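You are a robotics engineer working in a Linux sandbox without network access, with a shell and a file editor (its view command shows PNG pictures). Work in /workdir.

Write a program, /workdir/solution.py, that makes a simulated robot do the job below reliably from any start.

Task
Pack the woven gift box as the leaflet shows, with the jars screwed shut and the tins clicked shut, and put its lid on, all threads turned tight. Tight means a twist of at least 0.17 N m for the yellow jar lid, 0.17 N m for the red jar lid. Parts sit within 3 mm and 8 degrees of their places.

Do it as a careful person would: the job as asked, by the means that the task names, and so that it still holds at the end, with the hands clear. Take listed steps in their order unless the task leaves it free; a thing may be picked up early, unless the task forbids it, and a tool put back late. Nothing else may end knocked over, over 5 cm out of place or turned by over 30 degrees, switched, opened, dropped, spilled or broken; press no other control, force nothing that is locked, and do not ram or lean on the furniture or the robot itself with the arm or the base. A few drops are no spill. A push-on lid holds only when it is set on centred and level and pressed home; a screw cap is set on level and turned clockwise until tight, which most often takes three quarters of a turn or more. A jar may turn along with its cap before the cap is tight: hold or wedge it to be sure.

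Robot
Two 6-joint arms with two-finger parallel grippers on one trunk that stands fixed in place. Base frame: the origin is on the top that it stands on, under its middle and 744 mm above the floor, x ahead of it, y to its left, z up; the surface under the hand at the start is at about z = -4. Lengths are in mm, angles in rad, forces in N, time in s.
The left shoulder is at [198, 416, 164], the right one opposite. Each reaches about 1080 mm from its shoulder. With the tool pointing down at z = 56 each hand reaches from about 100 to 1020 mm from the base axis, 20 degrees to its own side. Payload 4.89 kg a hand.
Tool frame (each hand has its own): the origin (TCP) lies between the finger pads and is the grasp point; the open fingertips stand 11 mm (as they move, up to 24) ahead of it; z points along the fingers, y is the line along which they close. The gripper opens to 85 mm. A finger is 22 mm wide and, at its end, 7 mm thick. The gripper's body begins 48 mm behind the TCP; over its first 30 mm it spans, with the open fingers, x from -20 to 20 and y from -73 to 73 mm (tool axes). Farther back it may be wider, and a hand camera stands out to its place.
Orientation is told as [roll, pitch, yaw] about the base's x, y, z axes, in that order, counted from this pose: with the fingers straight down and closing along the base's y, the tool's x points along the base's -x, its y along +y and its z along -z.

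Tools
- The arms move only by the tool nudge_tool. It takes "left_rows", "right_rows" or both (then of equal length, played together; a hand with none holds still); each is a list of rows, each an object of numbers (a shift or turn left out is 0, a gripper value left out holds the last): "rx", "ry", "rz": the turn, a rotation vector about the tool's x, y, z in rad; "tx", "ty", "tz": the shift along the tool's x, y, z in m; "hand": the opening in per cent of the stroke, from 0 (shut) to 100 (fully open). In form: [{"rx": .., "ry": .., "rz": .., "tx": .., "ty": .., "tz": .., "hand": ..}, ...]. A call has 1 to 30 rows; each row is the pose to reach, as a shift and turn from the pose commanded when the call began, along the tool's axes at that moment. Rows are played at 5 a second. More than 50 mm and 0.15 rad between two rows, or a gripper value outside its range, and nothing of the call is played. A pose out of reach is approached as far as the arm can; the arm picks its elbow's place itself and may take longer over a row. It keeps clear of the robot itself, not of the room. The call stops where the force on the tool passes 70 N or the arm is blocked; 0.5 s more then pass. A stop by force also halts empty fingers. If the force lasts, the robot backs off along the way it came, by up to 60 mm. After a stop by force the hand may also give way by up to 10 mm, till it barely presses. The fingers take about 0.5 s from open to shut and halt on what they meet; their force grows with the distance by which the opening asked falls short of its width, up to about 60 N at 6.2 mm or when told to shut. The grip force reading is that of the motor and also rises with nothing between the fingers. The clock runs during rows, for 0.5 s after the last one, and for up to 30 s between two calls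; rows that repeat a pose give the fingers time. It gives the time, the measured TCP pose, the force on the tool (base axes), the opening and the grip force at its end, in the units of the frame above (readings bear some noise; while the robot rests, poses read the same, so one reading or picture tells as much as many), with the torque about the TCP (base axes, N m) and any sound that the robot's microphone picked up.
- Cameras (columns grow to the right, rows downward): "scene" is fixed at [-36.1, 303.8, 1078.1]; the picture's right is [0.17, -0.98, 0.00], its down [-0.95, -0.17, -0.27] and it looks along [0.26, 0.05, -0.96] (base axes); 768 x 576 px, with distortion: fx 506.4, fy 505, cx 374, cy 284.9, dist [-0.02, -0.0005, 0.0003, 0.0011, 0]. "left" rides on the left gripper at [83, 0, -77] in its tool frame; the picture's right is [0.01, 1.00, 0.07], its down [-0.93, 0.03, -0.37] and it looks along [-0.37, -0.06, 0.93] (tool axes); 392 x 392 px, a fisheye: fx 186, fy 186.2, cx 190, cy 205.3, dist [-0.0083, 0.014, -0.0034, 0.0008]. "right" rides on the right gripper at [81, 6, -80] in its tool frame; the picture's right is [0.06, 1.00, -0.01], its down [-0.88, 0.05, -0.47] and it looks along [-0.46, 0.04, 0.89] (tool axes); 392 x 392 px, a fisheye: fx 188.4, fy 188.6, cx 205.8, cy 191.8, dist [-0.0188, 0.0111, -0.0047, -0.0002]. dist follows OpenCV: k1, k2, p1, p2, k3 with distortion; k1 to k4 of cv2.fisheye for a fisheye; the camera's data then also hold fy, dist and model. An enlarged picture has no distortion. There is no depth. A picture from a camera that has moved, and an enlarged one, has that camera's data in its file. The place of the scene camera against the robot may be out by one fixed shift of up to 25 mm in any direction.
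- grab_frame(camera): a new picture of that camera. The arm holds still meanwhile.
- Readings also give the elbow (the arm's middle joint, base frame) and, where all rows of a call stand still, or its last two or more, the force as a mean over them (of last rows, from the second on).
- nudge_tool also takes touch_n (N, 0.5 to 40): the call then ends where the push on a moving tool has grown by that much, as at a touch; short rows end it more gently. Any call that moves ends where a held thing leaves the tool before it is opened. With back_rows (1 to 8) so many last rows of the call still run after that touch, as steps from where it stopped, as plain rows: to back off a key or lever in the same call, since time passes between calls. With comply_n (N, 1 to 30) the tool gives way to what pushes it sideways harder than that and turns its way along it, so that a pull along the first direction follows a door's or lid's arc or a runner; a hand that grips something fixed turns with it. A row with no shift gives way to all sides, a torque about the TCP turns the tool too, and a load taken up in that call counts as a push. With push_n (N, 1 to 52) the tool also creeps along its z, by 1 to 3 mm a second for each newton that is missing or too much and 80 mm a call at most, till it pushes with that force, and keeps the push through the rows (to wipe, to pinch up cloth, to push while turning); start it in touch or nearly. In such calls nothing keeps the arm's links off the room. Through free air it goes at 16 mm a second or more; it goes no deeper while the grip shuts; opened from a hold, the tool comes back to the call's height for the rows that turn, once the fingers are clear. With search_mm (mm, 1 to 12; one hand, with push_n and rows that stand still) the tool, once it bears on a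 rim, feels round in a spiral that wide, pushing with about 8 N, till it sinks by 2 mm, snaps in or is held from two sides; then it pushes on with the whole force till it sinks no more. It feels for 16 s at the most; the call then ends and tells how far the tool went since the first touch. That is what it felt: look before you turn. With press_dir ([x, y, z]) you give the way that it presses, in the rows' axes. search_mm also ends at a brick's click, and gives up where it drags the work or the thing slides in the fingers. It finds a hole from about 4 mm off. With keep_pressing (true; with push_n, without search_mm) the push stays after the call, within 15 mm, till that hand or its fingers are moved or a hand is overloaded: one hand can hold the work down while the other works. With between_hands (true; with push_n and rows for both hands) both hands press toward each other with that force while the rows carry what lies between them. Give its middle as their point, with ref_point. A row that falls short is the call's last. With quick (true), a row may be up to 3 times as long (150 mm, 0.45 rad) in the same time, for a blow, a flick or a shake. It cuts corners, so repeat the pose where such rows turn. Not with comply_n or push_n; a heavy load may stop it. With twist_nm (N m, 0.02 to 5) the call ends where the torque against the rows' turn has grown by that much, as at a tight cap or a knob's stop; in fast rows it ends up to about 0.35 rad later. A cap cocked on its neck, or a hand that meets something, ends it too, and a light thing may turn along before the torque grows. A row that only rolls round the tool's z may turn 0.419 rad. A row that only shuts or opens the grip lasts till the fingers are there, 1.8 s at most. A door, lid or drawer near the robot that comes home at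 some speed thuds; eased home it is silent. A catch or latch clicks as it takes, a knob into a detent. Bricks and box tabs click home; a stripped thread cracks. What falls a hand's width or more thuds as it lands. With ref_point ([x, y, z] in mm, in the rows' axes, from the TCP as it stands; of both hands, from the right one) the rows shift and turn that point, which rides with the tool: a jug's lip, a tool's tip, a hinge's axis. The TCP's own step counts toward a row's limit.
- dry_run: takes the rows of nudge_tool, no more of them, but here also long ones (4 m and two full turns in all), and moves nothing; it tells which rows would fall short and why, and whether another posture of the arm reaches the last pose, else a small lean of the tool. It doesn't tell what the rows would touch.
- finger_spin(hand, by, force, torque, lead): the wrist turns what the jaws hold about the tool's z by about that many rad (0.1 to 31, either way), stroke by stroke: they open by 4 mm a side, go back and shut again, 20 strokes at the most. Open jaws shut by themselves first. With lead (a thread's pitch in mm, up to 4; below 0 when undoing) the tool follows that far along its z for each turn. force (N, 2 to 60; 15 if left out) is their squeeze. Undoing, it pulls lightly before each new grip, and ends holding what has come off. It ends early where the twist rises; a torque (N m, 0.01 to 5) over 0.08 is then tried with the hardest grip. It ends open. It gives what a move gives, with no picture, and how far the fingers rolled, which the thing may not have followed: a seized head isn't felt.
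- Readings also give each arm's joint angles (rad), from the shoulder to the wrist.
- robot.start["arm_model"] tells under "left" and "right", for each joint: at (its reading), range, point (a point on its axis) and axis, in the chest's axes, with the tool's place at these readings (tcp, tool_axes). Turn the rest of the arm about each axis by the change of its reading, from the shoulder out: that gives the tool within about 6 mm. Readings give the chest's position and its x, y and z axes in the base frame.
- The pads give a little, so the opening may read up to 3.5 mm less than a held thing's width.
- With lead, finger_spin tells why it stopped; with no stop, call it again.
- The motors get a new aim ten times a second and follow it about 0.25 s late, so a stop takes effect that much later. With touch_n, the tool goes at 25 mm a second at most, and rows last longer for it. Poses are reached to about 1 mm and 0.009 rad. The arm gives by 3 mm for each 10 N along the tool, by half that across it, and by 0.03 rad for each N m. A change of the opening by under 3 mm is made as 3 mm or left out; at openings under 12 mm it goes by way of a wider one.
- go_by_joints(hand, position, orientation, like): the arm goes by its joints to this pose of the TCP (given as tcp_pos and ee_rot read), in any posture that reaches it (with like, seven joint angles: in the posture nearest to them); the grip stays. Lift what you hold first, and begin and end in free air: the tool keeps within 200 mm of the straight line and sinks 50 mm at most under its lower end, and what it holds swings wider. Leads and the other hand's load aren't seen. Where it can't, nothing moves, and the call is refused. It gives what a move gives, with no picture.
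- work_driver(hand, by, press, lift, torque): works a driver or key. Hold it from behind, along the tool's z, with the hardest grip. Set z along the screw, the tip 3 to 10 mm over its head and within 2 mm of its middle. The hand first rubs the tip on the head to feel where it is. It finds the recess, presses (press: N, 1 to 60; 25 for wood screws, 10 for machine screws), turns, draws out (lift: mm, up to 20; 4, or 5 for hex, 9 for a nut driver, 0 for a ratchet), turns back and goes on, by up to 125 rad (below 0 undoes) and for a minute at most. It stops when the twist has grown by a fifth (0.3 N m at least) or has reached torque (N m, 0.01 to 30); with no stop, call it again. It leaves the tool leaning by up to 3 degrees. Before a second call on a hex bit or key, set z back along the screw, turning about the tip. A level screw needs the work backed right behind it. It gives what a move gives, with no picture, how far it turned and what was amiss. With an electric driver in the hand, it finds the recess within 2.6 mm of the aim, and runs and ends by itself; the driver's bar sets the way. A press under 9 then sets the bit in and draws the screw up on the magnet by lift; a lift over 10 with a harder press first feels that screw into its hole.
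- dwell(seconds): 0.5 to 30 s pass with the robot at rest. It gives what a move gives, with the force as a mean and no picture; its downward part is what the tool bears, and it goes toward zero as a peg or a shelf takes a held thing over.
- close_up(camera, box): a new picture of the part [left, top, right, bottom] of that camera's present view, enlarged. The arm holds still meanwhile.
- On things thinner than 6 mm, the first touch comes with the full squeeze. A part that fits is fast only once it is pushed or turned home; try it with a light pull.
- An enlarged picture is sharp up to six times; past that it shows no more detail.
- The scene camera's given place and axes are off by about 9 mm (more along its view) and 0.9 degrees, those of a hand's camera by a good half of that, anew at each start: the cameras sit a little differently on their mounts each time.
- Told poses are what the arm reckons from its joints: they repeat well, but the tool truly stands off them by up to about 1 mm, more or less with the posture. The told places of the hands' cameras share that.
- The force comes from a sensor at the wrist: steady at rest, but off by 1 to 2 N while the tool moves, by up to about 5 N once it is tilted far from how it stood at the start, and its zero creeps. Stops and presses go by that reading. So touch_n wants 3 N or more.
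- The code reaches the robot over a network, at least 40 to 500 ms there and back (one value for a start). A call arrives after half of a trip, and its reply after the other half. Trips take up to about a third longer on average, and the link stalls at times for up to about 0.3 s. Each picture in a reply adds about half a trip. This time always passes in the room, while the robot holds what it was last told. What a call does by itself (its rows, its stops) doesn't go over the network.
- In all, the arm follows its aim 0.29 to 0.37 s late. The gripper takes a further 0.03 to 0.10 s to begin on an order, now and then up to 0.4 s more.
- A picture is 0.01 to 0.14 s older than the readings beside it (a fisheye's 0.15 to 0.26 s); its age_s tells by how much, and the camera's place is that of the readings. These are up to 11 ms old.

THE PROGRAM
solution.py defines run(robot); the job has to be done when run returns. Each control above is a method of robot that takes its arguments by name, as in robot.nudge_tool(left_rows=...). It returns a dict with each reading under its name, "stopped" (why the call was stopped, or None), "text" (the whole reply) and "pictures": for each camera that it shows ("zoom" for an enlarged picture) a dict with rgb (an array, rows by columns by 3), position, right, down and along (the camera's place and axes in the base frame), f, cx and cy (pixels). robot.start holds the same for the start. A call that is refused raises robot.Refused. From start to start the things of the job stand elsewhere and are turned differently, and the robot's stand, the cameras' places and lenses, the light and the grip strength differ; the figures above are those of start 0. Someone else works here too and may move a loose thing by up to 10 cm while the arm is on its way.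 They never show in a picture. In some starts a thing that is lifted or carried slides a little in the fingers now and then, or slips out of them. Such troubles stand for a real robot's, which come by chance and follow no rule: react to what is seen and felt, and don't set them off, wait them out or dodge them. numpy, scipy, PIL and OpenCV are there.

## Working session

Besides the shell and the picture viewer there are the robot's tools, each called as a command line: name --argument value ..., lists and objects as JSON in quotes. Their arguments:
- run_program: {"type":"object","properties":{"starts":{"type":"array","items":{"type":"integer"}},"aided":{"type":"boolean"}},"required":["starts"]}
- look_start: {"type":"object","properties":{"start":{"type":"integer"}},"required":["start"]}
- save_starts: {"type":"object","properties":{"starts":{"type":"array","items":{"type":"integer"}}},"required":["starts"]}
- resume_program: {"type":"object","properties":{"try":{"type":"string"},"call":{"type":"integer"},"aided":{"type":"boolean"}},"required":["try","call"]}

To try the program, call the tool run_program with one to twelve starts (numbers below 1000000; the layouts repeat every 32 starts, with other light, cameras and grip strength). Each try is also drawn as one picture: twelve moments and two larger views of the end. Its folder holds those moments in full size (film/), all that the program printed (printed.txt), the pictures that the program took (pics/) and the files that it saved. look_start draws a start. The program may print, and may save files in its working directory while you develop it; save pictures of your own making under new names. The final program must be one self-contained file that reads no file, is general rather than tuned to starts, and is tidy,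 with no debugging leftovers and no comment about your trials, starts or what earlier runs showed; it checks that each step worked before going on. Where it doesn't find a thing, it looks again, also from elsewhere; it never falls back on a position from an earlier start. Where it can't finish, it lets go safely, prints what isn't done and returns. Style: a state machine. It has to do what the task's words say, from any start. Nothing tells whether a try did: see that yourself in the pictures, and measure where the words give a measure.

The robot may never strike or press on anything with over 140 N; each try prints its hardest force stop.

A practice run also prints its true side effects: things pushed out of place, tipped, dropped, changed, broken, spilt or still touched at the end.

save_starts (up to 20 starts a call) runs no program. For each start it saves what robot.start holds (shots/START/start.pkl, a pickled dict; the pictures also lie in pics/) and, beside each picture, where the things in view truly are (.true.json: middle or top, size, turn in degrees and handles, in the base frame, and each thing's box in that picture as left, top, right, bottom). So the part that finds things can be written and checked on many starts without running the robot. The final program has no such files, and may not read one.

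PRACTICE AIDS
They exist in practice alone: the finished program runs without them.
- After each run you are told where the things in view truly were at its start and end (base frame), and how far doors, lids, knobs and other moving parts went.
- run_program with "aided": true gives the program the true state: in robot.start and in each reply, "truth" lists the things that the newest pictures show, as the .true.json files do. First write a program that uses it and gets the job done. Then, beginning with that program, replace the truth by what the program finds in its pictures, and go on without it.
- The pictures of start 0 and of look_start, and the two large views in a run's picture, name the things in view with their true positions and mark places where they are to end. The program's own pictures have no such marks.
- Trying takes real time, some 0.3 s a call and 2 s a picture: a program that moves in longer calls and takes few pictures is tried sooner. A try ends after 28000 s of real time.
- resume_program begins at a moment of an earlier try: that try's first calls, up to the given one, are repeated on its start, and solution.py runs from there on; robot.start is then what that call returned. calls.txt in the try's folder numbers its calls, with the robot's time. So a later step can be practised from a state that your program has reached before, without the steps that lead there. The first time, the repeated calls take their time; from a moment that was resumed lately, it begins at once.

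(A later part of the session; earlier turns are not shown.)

```bash
cd /workdir && cat dev/src/70_bench.py
```

```text
# ---------------------------------------------------------------- keeping track of the table

SURVEY = {       # x, y, z, yaw and lean of the tool; together the pictures cover the work area
    "right": [(450, -250, 280, 0.0, 0), (370, -300, 280, -1.6, 0.2), (230, -130, 260, 3.1, 0),
              (420, -80, 260, 1.6, 0.2), (380, 260, 260, 1.5, 0), (170, 190, 260, 2.4, 0.15),
              (110, 170, 260, 1.7, 0.1), (330, 40, 260, 3.1, -0.25)],
    "left": [(20, 790, 280, -2.4, 0.1), (180, 800, 280, 3.0, 0.2), (400, 760, 280, 1.5, 0),
             (430, 520, 300, 0.3, 0), (410, 560, 260, 3.0, 0.2), (400, 330, 260, 2.0, 0),
             (440, 300, 260, 0.2, -0.1), (420, 60, 260, -1.2, 0.2), (200, 130, 260, -2.8, 0),
             (330, 60, 260, 0, 0.2)]}
SWEEP = [(-2.5, 0, 0), (-1.9, 0.3, 20), (-1.25, 0, 40), (-0.6, -0.3, 30), (0, 0, 0),
         (0.6, 0.3, 0), (1.25, 0, 40), (1.9, -0.3, 30), (2.5, 0, 0)]       # yaw, lean and rise
UNSEEN_ROOM = [Block.standing([0, 0], 0, 3000, 3000, 90), Block.standing([1600, 0], 0, 1000, 3000, 900)]
LEAST_SCORE, LEAST_DIVIDER_SCORE, LEAST_SUPPORT = 0.09, 0.27, 0.42


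class Bench:
    """What is known of the things on the table, and the ways of looking at them."""

    def __init__(self, rig):
        self.rig = rig
        self.cameras = {arm: Camera(rig, arm) for arm in rig.arms}
        self.things = all_things()
        self.box, self.leaflet = self.things["box"], self.things["leaflet"]
        self.holder = self.things["divider holder"]
        self.dividers = [thing for thing in self.things.values() if thing.shape in DIVIDERS]
        self.table = -4.0
        self.ground = None
        self.room = None              # on the ground's grid, how far it is to anything foreign
        self.held = None
        self.measured_by = None       # the arm that last measured the box
        self.overview = {}
        self.calibrated = []
        rig.obstacles = self.obstacles

    def standing(self, ignore=()):
        return [thing for thing in self.things.values()
                if thing.pose and thing is not self.held and thing not in ignore and not thing.merged]

    def contents(self):
        return [thing for thing in self.standing() if thing.near_place]

    def packing(self):
        return [self.box] + self.contents()

    def obstacles(self, ignore):
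        if not self.leaflet.pose:
            return UNSEEN_ROOM
        sheet = self.leaflet.pose
        wall = Block.standing(self.leaflet.points([0, 170, 0]) + 500 * sheet.rot[:, 1], sheet.bearing,
                              3000, 500, 900)
        return ([Block.standing([0, 0], 0, 3000, 3000, self.table), wall]
                + [block for thing in self.standing(ignore) for block in thing.blocks])

    def note(self, thing, pose):
        """Takes down a new pose; what is in the box moves with it."""
        if thing is self.box and thing.pose:
            for content in self.contents():
                content.pose = pose @ thing.pose.inverse() @ content.pose
        thing.pose = pose

    def go(self, arm, goal, **how):
        """Travels low with a load or over a short way, else high over whatever else stands about."""
        far = self.held is None and norm((goal.pos - arm.aim.pos)[:2]) > 300
        self.rig.travel(arm, goal, CRUISE if far else 0.0, **how)

    def park(self, arm):
        parks = [park for park in self.rig.parks(arm) if abs(park.pos[1]) > 450]
        self.rig.travel(arm, parks[0], CRUISE)

    def view(self, arm, subject, place, yaw, **how):
        self.go(arm, self.cameras[arm].viewpoint(subject, place, yaw), rest=3, **how)

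    def photo(self, arm, thing, margin=14.0):
        return self.cameras[arm].zoom(thing.points(thing.shape.corners(margin)), thing is self.held)

    # -- finding

    def survey(self, attempt):
        """Takes pictures of the whole work area, from both hands."""
        rise = 20.0 * (attempt % 4)
        for arm in reversed(self.rig.arms):
            camera, pictures = self.cameras[arm], []
            for x, y, z, yaw, lean in SURVEY[arm.side]:
                try:
                    self.rig.travel(arm, Pose.down([x, y, z + rise], yaw + rise / 60, lean), CRUISE, rest=3)
                except Slipped:
                    raise
                except Setback:
                    continue
                pictures.append(camera.frame())
            self.overview[arm] = pictures
            if arm not in self.calibrated:
                calibrate(camera, pictures)

    def look_round(self, arm, centre, height, radius, count, field=None):
        """Pictures from all round a spot, enlarged to this half width if one is given."""
        pictures, camera, yaw = [], self.cameras[arm], arm.pose.yaw
        for angle in yaw + np.arange(count) * 2 * np.pi / count:
            self.view(arm, centre, at_height(centre, height) + radius * heading(angle), yaw)
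            if field:
                picture = camera.zoom(at_height(centre, self.table + 40) + ring(field, 0).points)
            else:
                picture = camera.frame()
            pictures.append(self.ground.balance(picture))
        return pictures

    def candidates(self, pictures, thing, area, fallen):
        """Where these pictures may show the thing, with scores."""
        ignore, step, feet = [thing], 4.0, [self.table]
        if thing in self.dividers:
            ignore, step, feet = [thing, self.holder], 1.0, [self.table, self.table + 4.5]
        elif thing is self.box:
            ignore += self.contents()
        elif thing.shape.half[0] < 30:
            ignore += [self.box] + self.dividers
        stances = (0, 1) if fallen and thing.shape in LYING else (0,)
        unsure = 0.05 if thing is self.leaflet or not self.calibrated else 0.0
        for tips, foot in itertools.product(stances, feet):
            for score, seen in sightings(pictures, thing.stand_in(tips), self.standing(ignore),
                                         area, step, foot, unsure):
                guess = replace(thing, pose=seen.pose @ thing.stance(tips), scale=seen.scale)
                score *= 0.5 ** sum(norm((guess.pose.pos - spot)[:2]) < 10 for spot in thing.refuted)
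                if score > (LEAST_DIVIDER_SCORE if thing in self.dividers else LEAST_SCORE):
                    yield score, guess

    def find(self, pictures, things, centre, reach, fallen=False):
        """Takes down the likeliest places of things within reach of a centre; True if all were found."""
        area, sites, guesses = np.clip(centre[:2] + [[-reach], [reach]], *WORK_AREA), [], {}
        weights = np.zeros((len(things), 32 * len(things)))
        for row, thing in enumerate(things):
            for score, guess in self.candidates(pictures, thing, area, fallen):
                sites.append(guess.pose.pos[:2])
                cell = row, np.argmax(norm(sites - sites[-1]) < 25)
                weight = np.sqrt(score * np.exp(-(norm(sites[-1] - centre[:2]) / reach) ** 2))
                if weight > weights[cell]:
                    weights[cell], guesses[cell] = weight, guess
        found = [cell for cell in zip(*linear_sum_assignment(-weights)) if cell in guesses]
        for cell in found:
            self.note(things[cell[0]], guesses[cell].pose)
            things[cell[0]].scale = guesses[cell].scale
        return len(found) == len(things)

    def take_stock(self, things, fallen=False):
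        """Finds things in the survey's pictures, rather near the box than far from it."""
        pictures = sum(self.overview.values(), [])
        self.ground = Ground(pictures, self.table)
        centre, reach = (self.box.pose.pos, 650) if self.box.pose else (WORK_AREA.mean(0), 1000)
        return self.find(pictures, things, centre, reach, fallen)

    def map_room(self):
        """The table is the job's own between its things; elsewhere it may end or be someone else's."""
        points, things = self.ground.points, self.standing([self.leaflet])
        balls = np.dstack([points, np.full(points.shape[:2], 30)])
        known = np.any([thing.blocks[0].gaps(balls) < 0 for thing in things], 0)
        bounds = ConvexHull([thing.pose.pos[:2] for thing in things + [self.leaflet]]).equations
        own = (points[..., :2] @ bounds[:, :2].T + bounds[:, 2]).max(-1) < 30
        bare = ndimage.median_filter(self.ground.bare | known, 3)
        self.room = own * ndimage.distance_transform_edt(bare) * Ground.STEP

    def find_dividers(self, arm, centre):
        """Looks closely round a spot for the dividers that are not yet in the box."""
        pictures = self.look_round(arm, centre, self.table + 290, 45, 3, field=170)
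        loose = [thing for thing in self.dividers if not thing.packed and thing is not self.held]
        for thing in loose:
            thing.pose = None
        for thing in loose:
            self.find(pictures, [thing], centre, 190)

    def search(self, arm, thing, attempt):
        """Looks for a thing round where it was last seen; on later attempts all over the table."""
        if thing in self.dividers:
            if attempt > 1:
                self.survey(attempt)
                self.take_stock([self.holder])
            last = (attempt < 2 and thing.pose or self.holder.pose or self.box.pose).pos
            self.find_dividers(arm, last + 50 * min(attempt, 3) * heading(2.4 * attempt))
            return bool(thing.pose)
        if attempt > 1 or not thing.pose:
            self.survey(attempt + 1)
            return self.take_stock([thing], fallen=attempt > 0)
        last = thing.pose.pos
        pictures = self.look_round(arm, last, self.table + 280 + 50 * attempt, 80 + 30 * attempt, 5)
        return self.find(pictures, [thing], last, 230 + 110 * attempt, fallen=True)

    # -- measuring

    def sweep(self, arm):
        """Calibrates a camera by turning it over the box; the first time also sizes the box."""
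        def poses(spot):
            facing = arm.mirror * arm.polar(Pose.down(spot, 0))[0]
            wanted = [Pose.down(spot + rise * UP, facing + yaw, lean) for yaw, lean, rise in SWEEP]
            return [pose for pose, gap in zip(wanted, self.rig.own_gaps(arm, wanted)) if gap > 20]

        camera, box, frames, zooms = self.cameras[arm], self.box, [], []
        shifts = sorted(lattice(np.array([100, 0, 0]), np.array([0, 100, 0]), 50), key=norm)
        for pose in max((poses(box.pose.pos + shift + 155 * UP) for shift in shifts), key=len):
            self.go(arm, pose, rest=3)
            frames.append(camera.frame())
            zooms.append(self.photo(arm, box, 25))
        calibrate(camera, self.overview[arm] + frames + zooms)
        fit = fit_edges(zooms, BOX.edges, box.pose, box.scale,
                        freedoms((2, 2, 2), (0, 0, 0.02), 0 if self.calibrated else 0.02),
                        (2.5, 1.5, 0.8, 0.6), screens=self.screens(box))
        if min(fit.support - 0.2, fit.weakest + 0.12) < LEAST_SUPPORT:
            raise Missing(box)
        self.note(box, fit.pose)
        if not self.calibrated:
            self.table = fit.pose.pos[2]
            for thing in self.things.values():
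                if thing is not self.leaflet:
                    thing.scale, thing.pose = fit.scale, thing.pose and thing.pose.at_height(self.table)
        self.calibrated.append(arm)

    def screens(self, thing):
        """The blocks that may hide parts of a thing."""
        through = [thing, self.leaflet] + ([self.box] + self.dividers if thing in self.dividers else [])
        return [block for other in self.standing(through) if norm(other.pose.pos - thing.pose.pos) < 220
                for block in other.blocks]

    def measure(self, pictures, thing, doubt=10.0):
        """Takes a thing's pose from close pictures; it has to be within doubt of the last one."""
        tips, axis = thing.pose.tips, thing.pose.rot[:, 2]
        seen, screens = thing.stand_in(tips), self.screens(thing)
        shape, pose = seen.shape, seen.pose.at_height(self.table) if tips else seen.pose
        spins = np.arange(-4, 5) / max(shape.half) if shape.period else [0.0]
        shifts = lattice(doubt * pose.rot[:, 0], doubt * pose.rot[:, 1], 0.6)
        pose = search_edges(pictures, shape.edges, pose, thing.scale, shifts,
                            [spin * UP for spin in spins], 0.5, screens)
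        free = freedoms((2, 2, 0.3 * (len(pictures) > 1 and not tips)), (0, 0, 0.03 * bool(shape.period)))
        fit = fit_edges(pictures, shape.edges, pose, thing.scale, free, (1.0, 0.7, 0.6), screens=screens)
        if min(fit.support, fit.weakest + 0.22) < LEAST_SUPPORT:
            raise Missing(thing)
        loose = thing.shape not in (BOX, *DIVIDERS) and not thing.near_place
        seen.pose = fit.pose.at_height(self.table) if loose and fit.pose.pos[2] < self.table + 3 else fit.pose
        if tips == 1 and thing.shape in TALL_SHAPES and not top_is_ahead(pictures, seen):
            seen.pose = seen.pose.turned(np.pi)
        if shape in CAPS:
            tips = 2 * is_hollow(pictures, seen)
        self.note(thing, seen.pose @ thing.stance(tips))
        thing.refuted.clear()
        if thing.pose.rot[:, 2] @ axis < 0:
            raise Setback(f"the {thing.name} is the other way up")

    def inspect(self, arm, things, yaw, height, beyond=0.0):
        """Measures things from two sides, with the camera this high and this far past them."""
        subject = np.mean([thing.summit for thing in things], 0)
        pictures = {thing: [] for thing in things}
        for side in (-1, 1):
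            place = at_height(subject, height) + beyond * heading(yaw)
            self.view(arm, subject, place + 38 * side * heading(yaw + np.pi / 2), yaw)
            for thing in things:
                pictures[thing].append(self.photo(arm, thing))
        for thing in things:
            self.measure(pictures[thing], thing)
        if self.box in things:
            self.measured_by = arm
        return pictures

    # -- the leaflet

    def read_leaflet(self, arm):
        """The colour that the leaflet's picture of the filled box shows in each cell."""
        leaflet, camera = self.leaflet, self.cameras[arm]
        spots = np.array(list(DRAWN_CELLS.values()), float)

        def on_sheet(points):
            return leaflet.points(SHEET.to_base(points))

        self.view(arm, on_sheet(spots.mean(0)), on_sheet([40, 250, 250]), leaflet.pose.bearing + np.pi / 2)
        fit = fit_edges([camera.frame()], LEAFLET.edges, leaflet.pose, leaflet.scale,
                        freedoms((5, 5, 2), (0, 0, 0.02)), (10, 5, 3), 0.8)
        if fit.support < LEAST_SUPPORT:
            raise Missing(leaflet)
        leaflet.pose = fit.pose
        picture = camera.zoom(on_sheet(spots.mean(0) + ring(55, 0).points))

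        def shades(points):
            return picture.pick(picture.shades, picture.project(on_sheet(points)))

        paper = np.median(shades(spots.mean(0) + ring(42, 0).points), 0)
        shifts = lattice(np.array([5, 0, 0]), np.array([0, 5, 0]), 1.0)
        dots = shifts[:, None, None] + spots[:, None] + ring(2.5, 0, count=10).points
        suits = np.stack([tint.match(shades(dots) - paper).mean(-1) for tint in INKS.values()], -1)
        suit = max(suits, key=lambda table: table[linear_sum_assignment(-table)].sum())
        cells, inks = linear_sum_assignment(-suit)
        if np.sort(suit[cells, inks])[1] < 0.4:
            raise Setback("the leaflet could not be read")
        return {list(INKS)[ink]: list(DRAWN_CELLS)[cell] for cell, ink in zip(cells, inks)}
```

```bash
cd /workdir && cat dev/src/80_grasps.py dev/src/85_hold.py
```

```text
# ---------------------------------------------------------------- choosing how to take and set down

RELEASE_GAP = 4.5
WAISTS = (40.0, 28.0, 14.0)   # the heights at which a leaning hand takes a tall thing
RELAY_COST = 2.0              # of first bringing a thing within easier reach


class Grasp(namedtuple("Grasp", "arm local width depth gap stance", defaults=(0, Pose.upright([0, 0, 0])))):
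    """A way to take a thing.

    local is the tool's pose against it; the fingers reach over it by depth and open wider by gap.
    stance is how the thing is set down from it.
    """

    def tool(self, pose):
        """The tool's pose that holds the thing in this pose."""
        return pose @ self.local

    def before(self, pose):
        """The pose from which the fingers go round the thing."""
        return self.tool(pose).ahead(-self.depth - 25)

    def has_room(self, rig, pose, ignore):
        """Whether the hand can come to a thing in this pose, and lift it from there."""
        tool = self.tool(pose)
        way = straight(tool, self.before(pose), 15) + [tool, tool.shifted(100 * UP)]
        gaps = rig.own_gaps(self.arm, way, opening=self.width + self.gap, load=NO_LOAD, ignore=ignore)
        return gaps.min() > -1 and rig.can_make_way(self.arm, way)


def by_the_top(arm, thing, leans=(0.0,)):
    """Grasps at a thing's upper end, with their costs."""
    shape = thing.shape
    yaws = shape.turns() + (np.pi / 2 if shape is WOVEN_LID else 0)
    depths = (shape.depth, 0.75 * shape.depth, 6.0)
    for yaw, lean, along, depth in itertools.product(yaws, leans, shape.hold_at, depths):
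        corner = 11 * lean        # a leaning finger meets the thing nearer to its lower corner
        z = max(shape.height * thing.scale - depth, 3 + (11 - abs(corner)) * abs(np.sin(lean)))
        local = (Pose.down(z * UP + along * heading(yaw), yaw, lean)
                 @ Pose.upright([-corner, 0, -tip_ahead(thing.width)]))
        yield (0.1 * shape.hold_at.index(along) + 3 * (1 - depth / shape.depth),
               Grasp(arm, local, thing.width, depth))


def by_the_waist(arm, thing, leans):
    """Leaning grasps round a tall thing's body, with their costs."""
    width = 2 * thing.shape.half[0] * thing.scale
    for yaw, lean, waist in itertools.product(thing.shape.turns(), leans, WAISTS):
        local = Pose.down(waist * thing.scale * UP, yaw, lean).ahead(9 - tip_ahead(width))
        yield 0.02 * (WAISTS[0] - waist), Grasp(arm, local, width, 48)


def tipped_up(tool, thing):
    """How the tool can stand a thing up; one that is upside down it can only bring onto its side."""
    if thing.pose.tips < 2:
        return Pose.upright([0, 0, 0])
    hinge = unit(np.cross(UP, tool.rot[:, 2]))
    return Pose(thing.shape.half[0] * thing.scale * UP, turn(hinge * np.pi / 2) @ thing.pose.rot)


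def leaning(arm, thing):
    """Grasps that reach further than upright ones, or take a fallen thing: to stand it up, or as it lies."""
    tall, tips = thing.shape in TALL_SHAPES, thing.pose.tips
    leans = [(0.25, 0.5, 0.75), (0.62, 0.79, 0.95) + tall * (1.25, 1.57, 1.9, 2.2), (0.01, 0.3, 0.62, 0.79, 0.95)]
    for cost, grasp in (by_the_waist if tall else by_the_top)(arm, thing, np.outer(leans[tips], (1, -1)).flat):
        if tips == 2:
            grasp = grasp._replace(local=thing.stance(tips) @ grasp.local)
        first = grasp.tool(thing.pose)
        if first.rot[2, 2] > -0.4 or abs(first.rot[2, 1]) > 0.6:
            continue
        for stance, more in ((tipped_up(first, thing), 0), (thing.stance(tips), 1.5 * RELAY_COST)):
            last = grasp.tool(stance)
            balls = placed_balls(hand_balls(grasp.width), *last)
            if last.lean < 1.0 and (balls[:, 2] > balls[:, 3]).all():
                yield (cost + more + 1.5 * max(first.lean, last.lean) + abs(first.rot[2, 1]),
                       grasp._replace(stance=stance))
                break


def easiest_grasp(bench, thing, options):
    """Of these grasps of one arm, the easiest where the thing is, and its cost."""
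    rig, pose, box = bench.rig, thing.pose, bench.box
    own_costs, options = zip(*options)
    arm = options[0].arm
    tools = [grasp.tool(pose) for grasp in options]
    raised = [tool.shifted(100 * UP) for tool in tools]
    outward = (pose.pos - box.pose.pos) / max(norm(pose.pos - box.pose.pos), 300)
    own_costs = [cost - 0.05 * outward @ tool.rot[:, 0]
                 + sum(0.3 + (old.apart(tool) < 30) for old_arm, old in thing.failed if old_arm is arm)
                 for cost, tool in zip(own_costs, tools)]
    ignore = [box] + bench.dividers if thing.near_place and thing.shape in DIVIDERS else [thing]
    found = []
    for gap, gap_cost in ((18, 0.0), (10, 0.25), (5, 0.7)):
        how = dict(opening=options[0].width + gap, ignore=ignore)
        costs = (rig.strain(arm, tools, least=-1, **how) + 0.5 * rig.strain(arm, raised, **how)
                 + 0.5 * rig.strain(arm, [grasp.before(pose) for grasp in options], **how))
        found += [(cost + gap_cost, i, gap) for i, cost in enumerate(costs + own_costs)]
    for cost, i, gap in sorted(found)[:80]:
        grasp = options[i]._replace(gap=gap)
        if np.isfinite(cost) and grasp.has_room(rig, pose, ignore):
            return cost, grasp
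    return np.inf, None


def easiest_turn(bench, grasp, thing, place):
    """Of the poses that put the thing at this place, the easiest for the hand, and its cost."""
    rig, arm = bench.rig, grasp.arm
    options = [place.turned(angle) for angle in thing.shape.turns()]
    tools = [grasp.tool(pose) for pose in options]
    ignore = [thing, thing.host] + (bench.dividers if thing.shape in DIVIDERS else [])
    how = dict(opening=grasp.width + RELEASE_GAP, load=NO_LOAD, ignore=ignore)
    costs = (rig.strain(arm, tools, least=-5, **how)
             + 0.5 * rig.strain(arm, [tool.shifted(90 * UP) for tool in tools], **how)
             + [0.02 * abs(arm.polar(tool)[3] - arm.polar(arm.pose)[3]) for tool in tools])
    return costs.min(), options[costs.argmin()]


def choose_grasp(bench, thing, at_work):
    """How to take the thing, and whether it first has to be stood up or brought nearer."""
    def packing_cost(grasp):
        return (easiest_turn(bench, grasp, thing, thing.place)[0] + (grasp.arm not in bench.calibrated)
                + (2.0 if thing.near_place else 0.2) * (grasp.arm is not at_work))

    arms, options = bench.rig.arms, [(np.inf, None, False)]
    relay = RELAY_COST + min(packing_cost(next(by_the_top(arm, thing))[1]) for arm in arms)
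    if thing.shape in DIVIDERS or thing.near_place or not free_spots(bench, thing):
        relay = np.inf
    for arm in [] if thing.pose.tips else arms:
        cost, grasp = easiest_grasp(bench, thing, by_the_top(arm, thing))
        if grasp:
            options += [(cost + packing_cost(grasp), grasp, False), (cost + relay, grasp, True)]
    if all(cost > relay for cost, _, _ in options):
        for arm in arms:
            cost, grasp = easiest_grasp(bench, thing, leaning(arm, thing))
            options.append((cost + relay, grasp, True))
    _, grasp, aside = min(options, key=lambda option: option[0])
    if not grasp:
        raise Missing(thing, "cannot be taken where it seems to be")
    return grasp, aside


def free_spots(bench, thing):
    """Spots among the job's things with room for this one; nearest the box first."""
    radius = norm(thing.shape.half) * thing.scale
    spots = bench.ground.points[::3, ::3][bench.room[::3, ::3] > radius + 15]
    balls = np.c_[spots + 10 * UP, np.full(len(spots), radius + 22)]
    clear = np.all([block.gaps(balls) > 0 for block in bench.obstacles([thing])[1:]], 0)
    return sorted(spots[clear], key=lambda spot: norm(spot - bench.box.pose.pos))[:150]


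def resting_place(bench, grasp, thing):
    """A pose on the table that this grasp can put the thing in, from where it is easily taken."""
    def strain(way, poses):
        how = dict(opening=way.width + RELEASE_GAP, load=NO_LOAD, ignore=[thing])
        return (rig.strain(way.arm, [way.tool(pose) for pose in poses], least=-1, **how)
                + rig.strain(way.arm, [way.before(pose).shifted(30 * UP) for pose in poses], **how))

    rig, best, stance = bench.rig, (np.inf, None), grasp.stance
    ways = leaning(grasp.arm, replace(thing, pose=stance)) if stance.tips else by_the_top(bench.calibrated[0], thing)
    next_grasp = min(ways, key=lambda way: way[0])[1]
    for spot in free_spots(bench, thing):
        detour = norm(spot - bench.box.pose.pos) / 500
        if detour + 0.2 > best[0]:
            break
        poses = [Pose.upright(spot, yaw) @ stance for yaw in np.arange(12) * np.pi / 6]
        later = 0.5 * strain(next_grasp, poses)
        costs = detour + strain(grasp, poses) + (later if stance.tips else later.min())
        if costs.min() < best[0] and grasp._replace(gap=RELEASE_GAP).has_room(rig, poses[costs.argmin()], [thing]):
            best = (costs.min(), poses[costs.argmin()])
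    if best[1] is None:
        raise Setback(f"there is no free spot for the {thing.name}")
    return best[1]


# ---------------------------------------------------------------- working with a held thing

SEATED = 2.5                  # a thing that touches down within this of its height is home
DIP = 4.2                     # by which a divider's first corner goes ahead of its middle
CAP_SINKS = 4.0               # a centred cap goes at least this far over its neck before it touches
SNUG, TIGHT, TIGHT_ENOUGH = 0.09, 0.26, 0.2       # twists in N m


class Hold:
    """A thing in a hand, how it sits there, and what the hand can do with it."""

    def __init__(self, bench, grasp, thing):
        self.bench, self.rig, self.grasp, self.arm = bench, bench.rig, grasp, grasp.arm
        self.thing = bench.held = thing
        self.origin = thing.pose
        self.first_grip = Pose(self.arm.pose.to_local(thing.pose.pos) * [1, 0, 1], grasp.local.rot.T)
        self.set_grip(self.first_grip)
        self.first_shift = None
        self.misses = 0

    @property
    def pose(self):
        return self.arm.pose @ self.grip

    @property
    def firm(self):
        """Whether the fingers press on something as wide as the thing."""
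        width = self.grasp.width
        return max(width - 4, 1.0) < self.arm.opening < width + 1.8 and self.arm.squeeze > 3

    def tool_for(self, pose):
        return pose @ self.grip.inverse()

    def height_over(self, pose):
        return self.pose.pos[2] - pose.pos[2]

    def seen_shift(self):
        """How far the thing is seen to sit off its first place in the fingers; None if it is not seen."""
        thing, tool = self.thing, self.arm.pose
        thing.pose = tool @ self.first_grip
        pictures, screens = [self.bench.photo(self.arm, thing, 10)], self.bench.screens(thing)
        shifts = lattice(6 * tool.rot[:, 0], 10 * tool.rot[:, 2], 0.6) + 3 * tool.rot[:, 2]
        pose = search_edges(pictures, thing.shape.edges, thing.pose, thing.scale, shifts, [0 * UP],
                            0.5, screens)
        fit = fit_edges(pictures, thing.shape.edges, pose, thing.scale,
                        freedoms((1, 1, 2), axes=tool.rot), screens=screens)
        if fit.support < LEAST_SUPPORT:
            return None
        return (fit.pose.pos - thing.pose.pos) @ tool.rot * [1, 0, 1]

    def check_grip(self):
        """Feels whether the thing is still held; a lid has to sit true, so it is also looked at."""
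        if not self.firm:
            raise Slipped(f"the fingers do not hold the {self.thing.name}")
        if self.thing.shape not in (*CAPS, WOVEN_LID) or self.grasp.local.lean > 0.1:
            return
        shift = self.seen_shift()
        if self.first_shift is None:
            self.first_shift = np.zeros(3) if shift is None or norm(shift) > 2.5 else shift
        elif shift is None:
            raise Askew(f"the {self.thing.name} does not sit right in the fingers")
        else:
            slide = shift - self.first_shift
            self.set_grip(self.first_grip.shifted(slide * (np.abs(slide) > 1.3)))

    def set_grip(self, grip):
        self.grip = grip
        self.arm.load = placed_balls(self.thing.shape.balls() * self.thing.scale, *grip)

    def raise_to(self, z):
        """Lifts the thing's foot to this height, gently at first."""
        start = self.arm.aim
        rise = z - (start @ self.grip).pos[2]
        if rise > 0:
            self.rig.move(self.arm, start.shifted(rise * UP), step=15)

    def hover(self, target, z):
        """Brings the thing over its target, with its foot at this height."""
        self.bench.go(self.arm, self.tool_for(target.at_height(z)), then=[self.tool_for(target)], rest=3)

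    def lower(self, target, force=4.0, step=3.0):
        """Goes down until the thing touches; returns how far over the target that is."""
        self.rig.move(self.arm, self.tool_for(target).at_height(self.arm.aim.pos[2]))
        if not self.rig.feel(self.arm, self.tool_for(target.shifted(-7 * UP)), force, step):
            raise Setback(f"there is nothing under the {self.thing.name}")
        return self.height_over(target)

    def put_down(self, target):
        """Sets the thing on the table. If nothing touches there, the fingers are as near to it."""
        self.hover(target, target.pos[2] + 30)
        self.rig.feel(self.arm, self.tool_for(target.shifted(-3 * UP)), 4)
        if self.height_over(target) > 22:
            self.arm.barred.append(self.tool_for(target))
            raise Setback(f"the {self.thing.name} met something over the table")

    def press(self, *forces):
        """Pushes the thing down with these forces in turn, and eases off."""
        self.rig.bear(self.arm, self.arm.pose, forces)
        self.rig.ease_off(self.arm)

    def slot_in(self, target):
        """Dips one corner of a divider into the box, leads it to the wall, and levels it.

        The other corner first touches the rim, which tells how deep the divider sits in the fingers.
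        """
        rig, arm, axes = self.rig, self.arm, self.tool_for(target).rot
        tilt = DIP / (self.thing.shape.half[0] * self.thing.scale)
        leeway = 1.5 * self.misses

        def pose(along, up, angle):
            place = target.pos + along * axes[:, 0] + (up + (RIM - FLOOR) * self.thing.scale) * UP
            return self.tool_for(Pose(place, turn(-angle * axes[:, 1]) @ target.rot))

        rig.move(arm, pose(-4 - leeway, 16, tilt))
        if not rig.feel(arm, pose(-4 - leeway, -DIP - 7, tilt), 3, 1.5):
            raise Setback("the divider did not touch the box's rim")
        self.set_grip(self.grip.shifted((arm.pose.pos[2] - pose(0, -DIP, tilt).pos[2]) * UP))
        rig.move(arm, pose(-4 - leeway, 0, tilt), step=2)
        rig.move(arm, pose(1.2 + leeway, 0, tilt), step=2)
        if rig.feel(arm, pose(0.4 + leeway, -7, 0), 4, 1.5):
            raise Setback("the divider's end met the box")
        return self.lower(target.shifted((0.4 + leeway) * axes[:, 0]), 6)

    def set_on_neck(self, target):
        """Sets a cap over its neck; where it lands on the rim, tries a little to each side."""
        on_rim = self.thing.host.summit[2] - target.pos[2]
        for shift in [np.zeros(3)] + [1.3 * heading(angle) for angle in np.arange(5) * 0.8 * np.pi]:
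            if self.lower(target.shifted(shift), step=1.5) < on_rim - CAP_SINKS:
                return
            self.rig.move(self.arm, self.arm.aim.shifted(3 * UP))
        raise Setback(f"the {self.thing.name} does not go over its neck")

    def run_down(self):
        """Turns a cap onto its thread, as far as the wrist goes or until it is snug."""
        room = self.rig.wrist_room(self.arm, self.arm.aim, -1, self.bench.packing())
        self.rig.twist(self.arm, (12, 12), SNUG, room, 0.14)

    def let_go(self):
        """Opens only a little, so that the thing stays put, and draws the fingers off it."""
        self.thing.pose = self.pose.at_rest()
        self.bench.held, self.arm.load = None, NO_LOAD
        self.rig.grip(self.arm, max(self.arm.opening, self.grasp.width, 9) + RELEASE_GAP)
        self.rig.back_out(self.arm, self.arm.aim.ahead(-self.grasp.depth - 25), 8)


def take(bench, grasp, thing):
    """Looks at a thing from two places, and closes the fingers on it."""
    rig, arm, yaw = bench.rig, grasp.arm, grasp.tool(thing.pose).yaw
    height = max(thing.summit[2] + 140 + 0.8 * thing.shape.half[0], bench.table + 215)

    def approach():
        bench.go(arm, grasp.before(thing.pose), then=[grasp.tool(thing.pose)], rest=3)

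    rig.grip(arm, grasp.width + grasp.gap)
    if grasp.local.lean > 0.1:
        bench.inspect(arm, [thing], yaw, height)
        approach()
    else:
        bench.view(arm, thing.summit, at_height(thing.summit, height), yaw)
        pictures = [bench.photo(arm, thing)]
        bench.measure(pictures, thing)
        approach()
        bench.measure(pictures + [bench.photo(arm, thing)], thing, doubt=4)
    tool, squeeze = grasp.tool(thing.pose), thing.shape.squeeze + 0.4 * min(len(thing.failed) - 1, 2)
    rig.move(arm, tool.ahead(-grasp.depth - 6), step=10)
    if rig.feel(arm, tool, 6, 4):
        raise Setback(f"the fingers met something at the {thing.name}")
    rig.grip(arm, max(grasp.width - squeeze, 0))
    return Hold(bench, grasp, thing)


# ---------------------------------------------------------------- fastening a lid that has been set on

def touch_lid(bench, arm, lid, wind_back=False):
    """Sets both fingertips on a lid, near its edge: so they push without relying on their grip."""
    rig, vessel, opening = bench.rig, lid.host, lid.width - 12

    def tool(yaw):
        return Pose.down(vessel.summit + tip_ahead(opening) * UP, yaw)

    yaws = vessel.shape.turns()
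    yaw = yaws[rig.strain(arm, [tool(yaw) for yaw in yaws], ignore=bench.packing()).argmin()]
    if wind_back:
        yaw += rig.wrist_room(arm, tool(yaw), 1, bench.packing())
    if not is_covered(bench.inspect(arm, [vessel], yaw, vessel.summit[2] + 150)[vessel], vessel):
        vessel.cover(None)
        raise Missing(lid)
    bench.go(arm, tool(yaw).shifted(25 * UP), then=[tool(yaw)], opening=opening, rest=2)
    if not rig.feel(arm, tool(yaw).shifted(-4 * UP), 4):
        raise Setback(f"the fingertips missed the {lid.name}")


def tighten(bench, arm, lid, attempt):
    """Turns a cap tight while the push on it wedges the jar against the box's floor."""
    rig = bench.rig
    touch_lid(bench, arm, lid, wind_back=True)
    room = rig.wrist_room(arm, arm.aim, -1, bench.packing())
    if not rig.twist(arm, (18, 36, 52, 52), max(TIGHT - 0.02 * attempt, TIGHT_ENOUGH), room, 0.06):
        raise Setback(f"the {lid.name} still turns")


def click_shut(bench, arm, lid):
    """Presses a push-on lid harder and harder until it has snapped."""
    rig = bench.rig
    touch_lid(bench, arm, lid)
    line = arm.pose
    for force in (15, 26, 36, 45, 52, 52):
        rig.bear(arm, line, [force])
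        if rig.heard("snap", "click") and force > 20:
            break
    rig.ease_off(arm)
    if not rig.heard("snap", "click"):
        raise Setback(f"the {lid.name} did not click")
```

```bash
cd /workdir && cat dev/src/90_packer.py dev/src/60_finder.py
```

```text
# ---------------------------------------------------------------- the job

def plan_steps(things, cells):
    """Gives each part its place, and lists the parts in the leaflet's order."""
    steps = []

    def add(name, host, position, yaw=0.0):
        things[name].host, things[name].seat = things[host], Pose.upright(position, yaw)
        steps.append(things[name])

    add("long divider", "box", FLOOR * UP)
    add("first short divider", "box", [-CELL[0] / 2, 0, FLOOR], np.pi / 2)
    add("second short divider", "box", [CELL[0] / 2, 0, FLOOR], np.pi / 2)
    vessels = {"yellow": "yellow jar", "red": "red jar", "green": "green tin", "blue": "blue tin"}
    for colour, name in vessels.items():
        add(name, "box", at_height(CELL * cells[colour], FLOOR))
    for colour, name in vessels.items():
        add(colour + " lid", name, (SHUT_JAR.height - JAR_LID.height) * UP)
    for colour in ("purple", "white"):
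        add(colour + " carton", "box", at_height(CELL * cells[colour], FLOOR))
    add("woven lid", "box", LEDGE * UP)
    return steps


class State(Enum):
    SURVEY = auto()
    CHOOSE = auto()
    SEARCH = auto()
    CALIBRATE = auto()
    READ_LEAFLET = auto()
    GRASP = auto()
    CARRY = auto()
    SET_DOWN = auto()
    SLOT_IN = auto()
    SET_LID_ON = auto()
    FASTEN = auto()
    PUT_ASIDE = auto()
    CHECK = auto()
    RECOVER = auto()
    FINISH = auto()
    END = auto()


CENTRED, CENTRED_ENOUGH, ALIGNED = 1.7, 2.5, np.radians(4)
MOST_SETBACKS = 14            # for each thing


class Packer:
    """The state machine. Each state is a method of its name that returns the next state."""

    def __init__(self, robot):
        self.rig = Rig(robot)
        self.bench = Bench(self.rig)
        self.arm = self.rig.arms[0]
        self.steps = []
        self.thing = self.grasp_plan = self.hold = self.target = self.sought = self.setback = None
        self.aside = self.reviewed = False
        self.unchecked = []
        self.setbacks, self.searches, self.corrections = Counter(), Counter(), Counter()

    def run(self):
        state = State.SURVEY
        while state is not State.END:
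            try:
                state = getattr(self, state.name.lower())()
            except Setback as setback:
                print(f"{state.name}: {setback}")
                self.setback = setback
                self.setbacks[self.thing] += 1
                state = State.RECOVER if self.setbacks[self.thing] <= MOST_SETBACKS else State.FINISH

    def survey(self):
        bench = self.bench
        for arm in self.rig.arms:
            self.rig.unfold(arm)
        bench.survey(self.setbacks[None])
        bench.take_stock([bench.things["woven lid"], bench.box, bench.leaflet])
        return State.CHOOSE

    def choose(self):
        """Decides from what is known what has to be done next."""
        bench = self.bench
        if not bench.ground:
            return State.SURVEY
        for thing in (bench.box, bench.leaflet):
            if not thing.pose:
                return self.seek(thing)
        if not bench.calibrated:
            self.arm = min(self.rig.arms, key=lambda arm: abs(arm.polar(Pose.down(bench.box.pose.pos, 0))[1] - 500))
            return State.CALIBRATE
        if not self.steps:
            return State.READ_LEAFLET
        if self.hold:
            return State.PUT_ASIDE if self.aside else State.CARRY
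        if self.unchecked:
            return State.CHECK
        self.thing = next((thing for thing in self.steps if not thing.packed), None)
        if not self.thing:
            return State.FINISH
        if self.thing.merged:
            return State.FASTEN
        if not self.thing.pose:
            return self.seek(self.thing)
        if self.thing.shape is WOVEN_LID and not self.reviewed:
            self.reviewed = True
            self.unchecked = [thing for thing in bench.contents() if thing not in bench.dividers]
            return State.CHECK
        self.grasp_plan, self.aside = choose_grasp(bench, self.thing, self.arm)
        self.arm = self.grasp_plan.arm
        return State.GRASP if self.aside or self.arm in bench.calibrated else State.CALIBRATE

    def seek(self, thing):
        self.sought = thing
        return State.SEARCH

    def search(self):
        thing = self.sought
        self.searches[thing] += 1
        if not self.bench.search(self.arm, thing, self.searches[thing] - 1):
            raise Missing(thing)
        if thing.host and not thing.near_place:
            thing.packed = False
            self.unchecked = [other for other in self.unchecked if other is not thing]
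            self.aside = True
        return State.CHOOSE

    def calibrate(self):
        """The small things are looked for once the box has told their size and the table's height."""
        bench = self.bench
        bench.sweep(self.arm)
        if len(bench.calibrated) == 1:
            bench.take_stock([thing for thing in bench.things.values() if thing.shape in LYING])
            bench.take_stock([bench.holder])
            bench.map_room()
        return State.CHOOSE

    def read_leaflet(self):
        """The box is packed as the leaflet shows it to someone who faces both."""
        box, leaflet = self.bench.box, self.bench.leaflet
        self.arm = sorted(self.rig.arms, key=lambda arm: norm(arm.base - leaflet.pose.pos))[self.setbacks[None] % 2]
        cells = self.bench.read_leaflet(self.arm)
        if box.pose.rot[:, 0] @ leaflet.pose.rot[:, 0] < 0:
            box.pose = box.pose.turned(np.pi)
        self.steps = plan_steps(self.bench.things, cells)
        self.arm = self.bench.calibrated[0]
        return State.CHOOSE

    def grasp(self):
        thing = self.thing
        thing.failed.append((self.arm, self.grasp_plan.tool(thing.pose)))
        self.hold = take(self.bench, self.grasp_plan, thing)
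        self.hold.check_grip()
        thing.failed.clear()
        self.searches.clear()
        if thing.host is self.bench.box and thing.near_place and self.bench.measured_by is self.arm:
            if thing not in self.bench.dividers and abs(thing.misplacement()[1]) < SEATED:
                turns = [thing.place.turned(angle) for angle in thing.shape.turns()]
                self.target = min(turns, key=lambda pose: abs(wrap(pose.bearing - thing.pose.bearing)))
                self.hold.raise_to(self.target.pos[2] + 3)
                return State.SET_DOWN
        return State.CHOOSE

    def clearance(self):
        """The height at which a thing's foot passes over the box and what is in it."""
        return max(thing.summit[2] for thing in self.bench.packing()) + 16

    def carry(self):
        bench, hold, thing = self.bench, self.hold, self.thing
        hold.raise_to(self.clearance())
        tool = hold.tool_for(easiest_turn(bench, hold.grasp, thing, thing.place)[1])
        if thing.shape is JAR_LID:
            tool = tool.turned(self.rig.wrist_room(self.arm, tool, 1, bench.packing()))
        lens = hold.grip.pos[2] - bench.cameras[self.arm].mount.pos[2]
        height = max(self.clearance() + lens + 10, thing.host.summit[2] + 110 + thing.host.shape.half[0])
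        bench.inspect(self.arm, [thing.host], tool.yaw, height, 60.0 * (thing.shape is WOVEN_LID))
        spin = (tool @ hold.grip).bearing - thing.place.bearing
        self.target = thing.place.turned(spin - (thing.shape.period and wrap(spin, thing.shape.period)))
        hold.hover(self.target, self.clearance())
        hold.check_grip()
        if thing in bench.dividers:
            return State.SLOT_IN
        return State.SET_DOWN if thing.host is bench.box else State.SET_LID_ON

    def settle(self, height, entry):
        """Presses home what has entered its seat, and lets go of it."""
        if height < entry:
            self.hold.press(12)
        if SEATED < self.hold.height_over(self.target) < entry:
            self.hold.press(15, 30)
        if self.hold.height_over(self.target) > SEATED:
            raise Setback(f"the {self.thing.name} stopped {height:.0f} mm short of its place")
        return self.release()

    def slot_in(self):
        return self.settle(self.hold.slot_in(self.target), 18)

    def set_down(self):
        height = self.hold.lower(self.target)
        if self.thing.shape is WOVEN_LID:
            return self.settle(height, 11)
        if height > 15:
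            raise Setback(f"the {self.thing.name} stopped {height:.0f} mm short of its place")
        return self.release()

    def set_lid_on(self):
        """Starts a lid on its vessel; from then on the two are one thing."""
        hold, lid, vessel = self.hold, self.thing, self.thing.host
        self.rig.sounds.clear()
        hold.set_on_neck(self.target)
        if lid.shape is JAR_LID:
            hold.run_down()
        else:
            hold.press(10)
        vessel.pose = vessel.pose._replace(pos=at_height(hold.pose.pos, vessel.pose.pos[2]))
        vessel.cover(lid)
        self.let_go()
        return State.FASTEN

    def fasten(self):
        lid, vessel = self.thing, self.thing.host
        if lid.shape is JAR_LID:
            tighten(self.bench, self.arm, lid, self.setbacks[lid])
        else:
            click_shut(self.bench, self.arm, lid)
        lid.packed, self.unchecked = True, [vessel]
        self.rig.move(self.arm, self.arm.aim.shifted(35 * UP), step=8)
        return State.CHECK

    def release(self):
        self.unchecked = [self.thing]
        self.reviewed &= self.thing.shape is WOVEN_LID
        self.let_go()
        return State.CHECK

    def let_go(self):
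        hold, self.hold = self.hold, None
        if hold:
            hold.let_go()

    def put_aside(self):
        """Sets the held thing on the table, to be taken anew; a divider goes back where it stood."""
        hold, thing = self.hold, self.thing
        hold.raise_to(self.clearance())
        hold.put_down(hold.origin if thing.shape in DIVIDERS else resting_place(self.bench, hold.grasp, thing))
        self.let_go()
        return State.CHOOSE

    def check(self):
        """Looks whether what was set down stands in its place."""
        bench, things = self.bench, self.unchecked
        covered = things[0].shape is WOVEN_LID
        bench.inspect(self.arm, things if covered else [bench.box] + things, self.arm.pose.yaw,
                      bench.table + (320 if covered else 260))
        for thing in things:
            sideways, upward, yaw = thing.misplacement()
            limit = CENTRED if self.corrections[thing] < 2 and thing.shape.half[0] < 30 else CENTRED_ENOUGH
            thing.packed = sideways < limit + 3 * covered and abs(upward) < SEATED and yaw < ALIGNED
            self.corrections[thing] += not thing.packed
        self.unchecked = []
        return State.CHOOSE if max(self.corrections.values()) < 8 else State.FINISH

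    def recover(self):
        """Gets the hand out of trouble after a setback."""
        rig, arm, hold, setback = self.rig, self.arm, self.hold, self.setback
        if hold and (isinstance(setback, Slipped) or not hold.firm):
            self.let_go()
            self.thing.pose = hold.origin._replace(pos=at_height(self.thing.pose.pos, hold.origin.pos[2]))
        elif hold:
            hold.misses += not isinstance(setback, Missing)
            self.aside |= hold.misses > 2 or isinstance(setback, Askew)
            rig.back_out(arm, arm.aim.shifted(max(self.clearance() - hold.pose.pos[2], 0) * UP), 15)
        elif arm.pose.pos[2] < self.bench.table + 125:
            rig.back_out(arm, arm.aim.ahead(-40), 10)
        if isinstance(setback, Missing):
            if setback.thing.pose:
                setback.thing.refuted.append(setback.thing.pose.pos)
            return self.seek(setback.thing)
        return State.CHOOSE

    def finish(self):
        """Lets go of whatever is still held, takes the hands clear and tells what is not done."""
        actions = [self.put_aside, self.set_down_here] + [partial(self.bench.park, arm) for arm in (
            self.arm, self.rig.other(self.arm))]
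        for action in actions[0 if self.hold else 2:]:
            try:
                action()
            except Setback as setback:
                print(f"FINISH: {setback}")
        left = [thing.name for thing in self.steps if not thing.packed] if self.steps else ["everything"]
        print("Not done: " + ", ".join(left) + "." if left else "The box is packed and its lid is on.")
        return State.END

    def set_down_here(self):
        if self.hold:
            self.rig.feel(self.arm, self.hold.tool_for(self.hold.pose.at_height(self.bench.table - 3)), 4)
            self.let_go()


def run(robot):
    Packer(robot).run()
# ---------------------------------------------------------------- finding things in pictures

WORK_AREA = np.array([[-110.0, -450.0], [700.0, 980.0]])


def colours(pictures, points, facing=None):
    """For each picture the shades at these points, masked where it does not show them well."""
    found = []
    for picture in pictures:
        pixels, sight = picture.project(points), unit(picture.pose.pos - points)
        shown = picture.shows(pixels) & (sight[..., 2] > 0.5)
        if facing is not None:
            shown &= (sight * facing).sum(-1) > 0
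        found.append(np.ma.array(picture.pick(picture.shades, pixels) - picture.cast,
                                 mask=np.repeat(~shown[..., None], 3, -1)))
    return np.ma.stack(found)


def grid(area, step, z):
    xs, ys = (np.arange(low, high, step) for low, high in np.transpose(area))
    return np.stack(np.meshgrid(xs, ys, [z], indexing="ij"), -1)[:, :, 0]


class Ground:
    """The shades all over the table, by which each picture's colour cast is taken out."""

    STEP = 8.0

    def __init__(self, pictures, z):
        self.points = grid(WORK_AREA, self.STEP, z)
        seen = colours(pictures, self.points)
        casts = np.zeros((len(pictures), 1, 1, 3))
        for _ in range(4):
            self.shades = np.ma.median(seen - casts, 0)
            casts = np.ma.median(seen - self.shades, (1, 2), keepdims=True).filled(0)
        ahead = norm(self.points[..., :2] - [280, 150]) < 280
        samples = self.shades[ahead].compressed().reshape(-1, 3)
        grey = np.median(samples, 0)
        for _ in range(8):
            grey = np.average(samples, 0, np.exp(-norm((samples - grey) / [0.3, 0.05, 0.05]) ** 2))
        self.shades -= grey
        for picture in pictures:
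            self.balance(picture)

    @cached_property
    def bare(self):
        """Where nothing but the table's grey was seen."""
        return norm(self.shades.filled(9) / [0.5, 0.12, 0.12]) < 1

    def balance(self, picture):
        change = (colours([picture], self.points)[0] - self.shades)[self.bare]
        picture.cast = picture.cast + np.ma.median(change, 0).filled(0)
        return picture


def likeness(pictures, thing):
    """How well the colours at the thing's pose suit it, from 0 to 1."""
    shape = thing.shape
    inside = thing.points(shape.outline(-shape.margin))
    seen = colours(pictures, inside).compressed().reshape(-1, 3)
    score = thing.tint.match(seen).sum() / (len(seen) + 1)
    if shape.mark is not None:
        mark = shape.mark.placed(thing.pose, thing.scale)
        seen = colours(pictures, mark.points, mark.facing).compressed().reshape(-1, 3)
        score *= min(1.0, 3 * (thing.mark_tint.match(seen).sum() + 0.5) / (len(seen) + 3))
    return score


def top_is_ahead(pictures, lying):
    """Whether the front half of a lying thing's label bears more ink; the bold print is near the top."""
    def ink(side):
        label = hoops(lying.shape.half[1], side * np.arange(2, 12, 0.5)).placed(lying.pose, lying.scale)
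        seen = colours(pictures, label.points, label.facing - 0.3 * UP)
        value = seen[..., 0] + 0.7 * norm(seen[..., 1:])
        return value.std() - value.mean()

    return bool(ink(1) > ink(-1))


def is_hollow(pictures, lid):
    """Whether a cap shows its inside, which is darker than its rim."""
    rim, inside = (colours(pictures, lid.points(lid.shape.outline(-inset)))[..., 0] for inset in (1.2, 3.5))
    return bool(np.ma.median(rim - inside) > 0.11)


def is_covered(pictures, vessel):
    """Whether a vessel's top is all of one shade, as a lid is."""
    seen = colours(pictures, vessel.points([vessel.shape.outline(-inset) for inset in np.arange(3, 13)]))
    return bool(np.ma.median(np.sqrt(seen.var(1).sum(-1))) < 0.09)


def patches(pictures, thing, area, step, foot):
    """Poses at which a patch of the thing's colour and outline stands out, the clearest first."""
    shape, half = thing.shape, np.array(thing.shape.top[:2])
    points = grid(area, step, foot + shape.top[2] * thing.scale)
    seen = colours(pictures, points)
    shown = ~seen.mask[..., 0]
    share = ((thing.tint.match(seen.data) * shown).sum(0) / (shown.sum(0) + 0.3)).astype(np.float32)
    margin = shape.margin
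    yaws = np.arange(0, min(shape.period, np.pi) or 1e-9, 1.5 * margin / half.max())
    reach = int((norm(half) + 4 * margin) * thing.scale / step) + 2
    scores = []
    for yaw in yaws:
        kernel = np.zeros((2 * reach + 1,) * 2, np.float32)
        for side, weight in ((-margin, 1.0), (1.5 * margin, -0.7)):
            cells = np.rint(shape.outline(side) @ turn(UP * yaw).T * thing.scale / step).astype(int)
            np.add.at(kernel, (cells[:, 0] + reach, cells[:, 1] + reach), weight / len(cells))
        scores.append(cv2.filter2D(share, -1, kernel, borderType=cv2.BORDER_CONSTANT))
    best, yaw = np.max(scores, 0), yaws[np.argmax(scores, 0)] - np.pi
    peaks = (best == ndimage.maximum_filter(best, int((half.min() + 20) / step))) & (best > 0.2)
    order = np.argsort(-best[peaks])
    return [(score, Pose.upright(at_height(point, foot), yaw))
            for score, point, yaw in zip(best[peaks][order], points[peaks][order], yaw[peaks][order])]


def sightings(pictures, thing, others, area, step, foot, unsure=0.0):
    """Places where the thing may stand, clear of the others, with their scores; the best first."""
    found = []
    size = norm(thing.shape.edges.points[:, :2]).max()
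    free = freedoms((step, step, 2 if unsure or step < 2 else 0.5), (0, 0, 0.1 * bool(thing.shape.period)), unsure)
    for score, pose in patches(pictures, thing, area, step, foot):
        middle = np.r_[pose.pos + 12 * UP, 0.6 * min(thing.shape.half)]
        if any(other.blocks[0].gaps(middle) < 0 for other in others):
            continue
        near = sorted((p for p in pictures if p.shows(p.project(pose.pos[None] + 30 * UP))[0]),
                      key=lambda p: norm(p.pose.pos - pose.pos))[:6] or pictures
        if size < 50:
            pose = search_edges(near, thing.shape.edges, pose, thing.scale,
                                lattice(*(12 * np.eye(3)[:2]), 1.5), [0 * UP], 1.2)
        reaches = np.geomspace(step + (0.02 + unsure) * size, 0.6 * step, 4)
        fit = fit_edges(near, thing.shape.edges, pose, thing.scale, free, reaches, 0.15 + 0.15 * step)
        guess = replace(thing, pose=fit.pose, scale=fit.scale)
        found.append((np.sqrt(score * likeness(near, guess)) * fit.support * min(len(near) / 2, 1), guess))
        if len(found) == 8:
            break
    return sorted(found, key=lambda item: -item[0])
```

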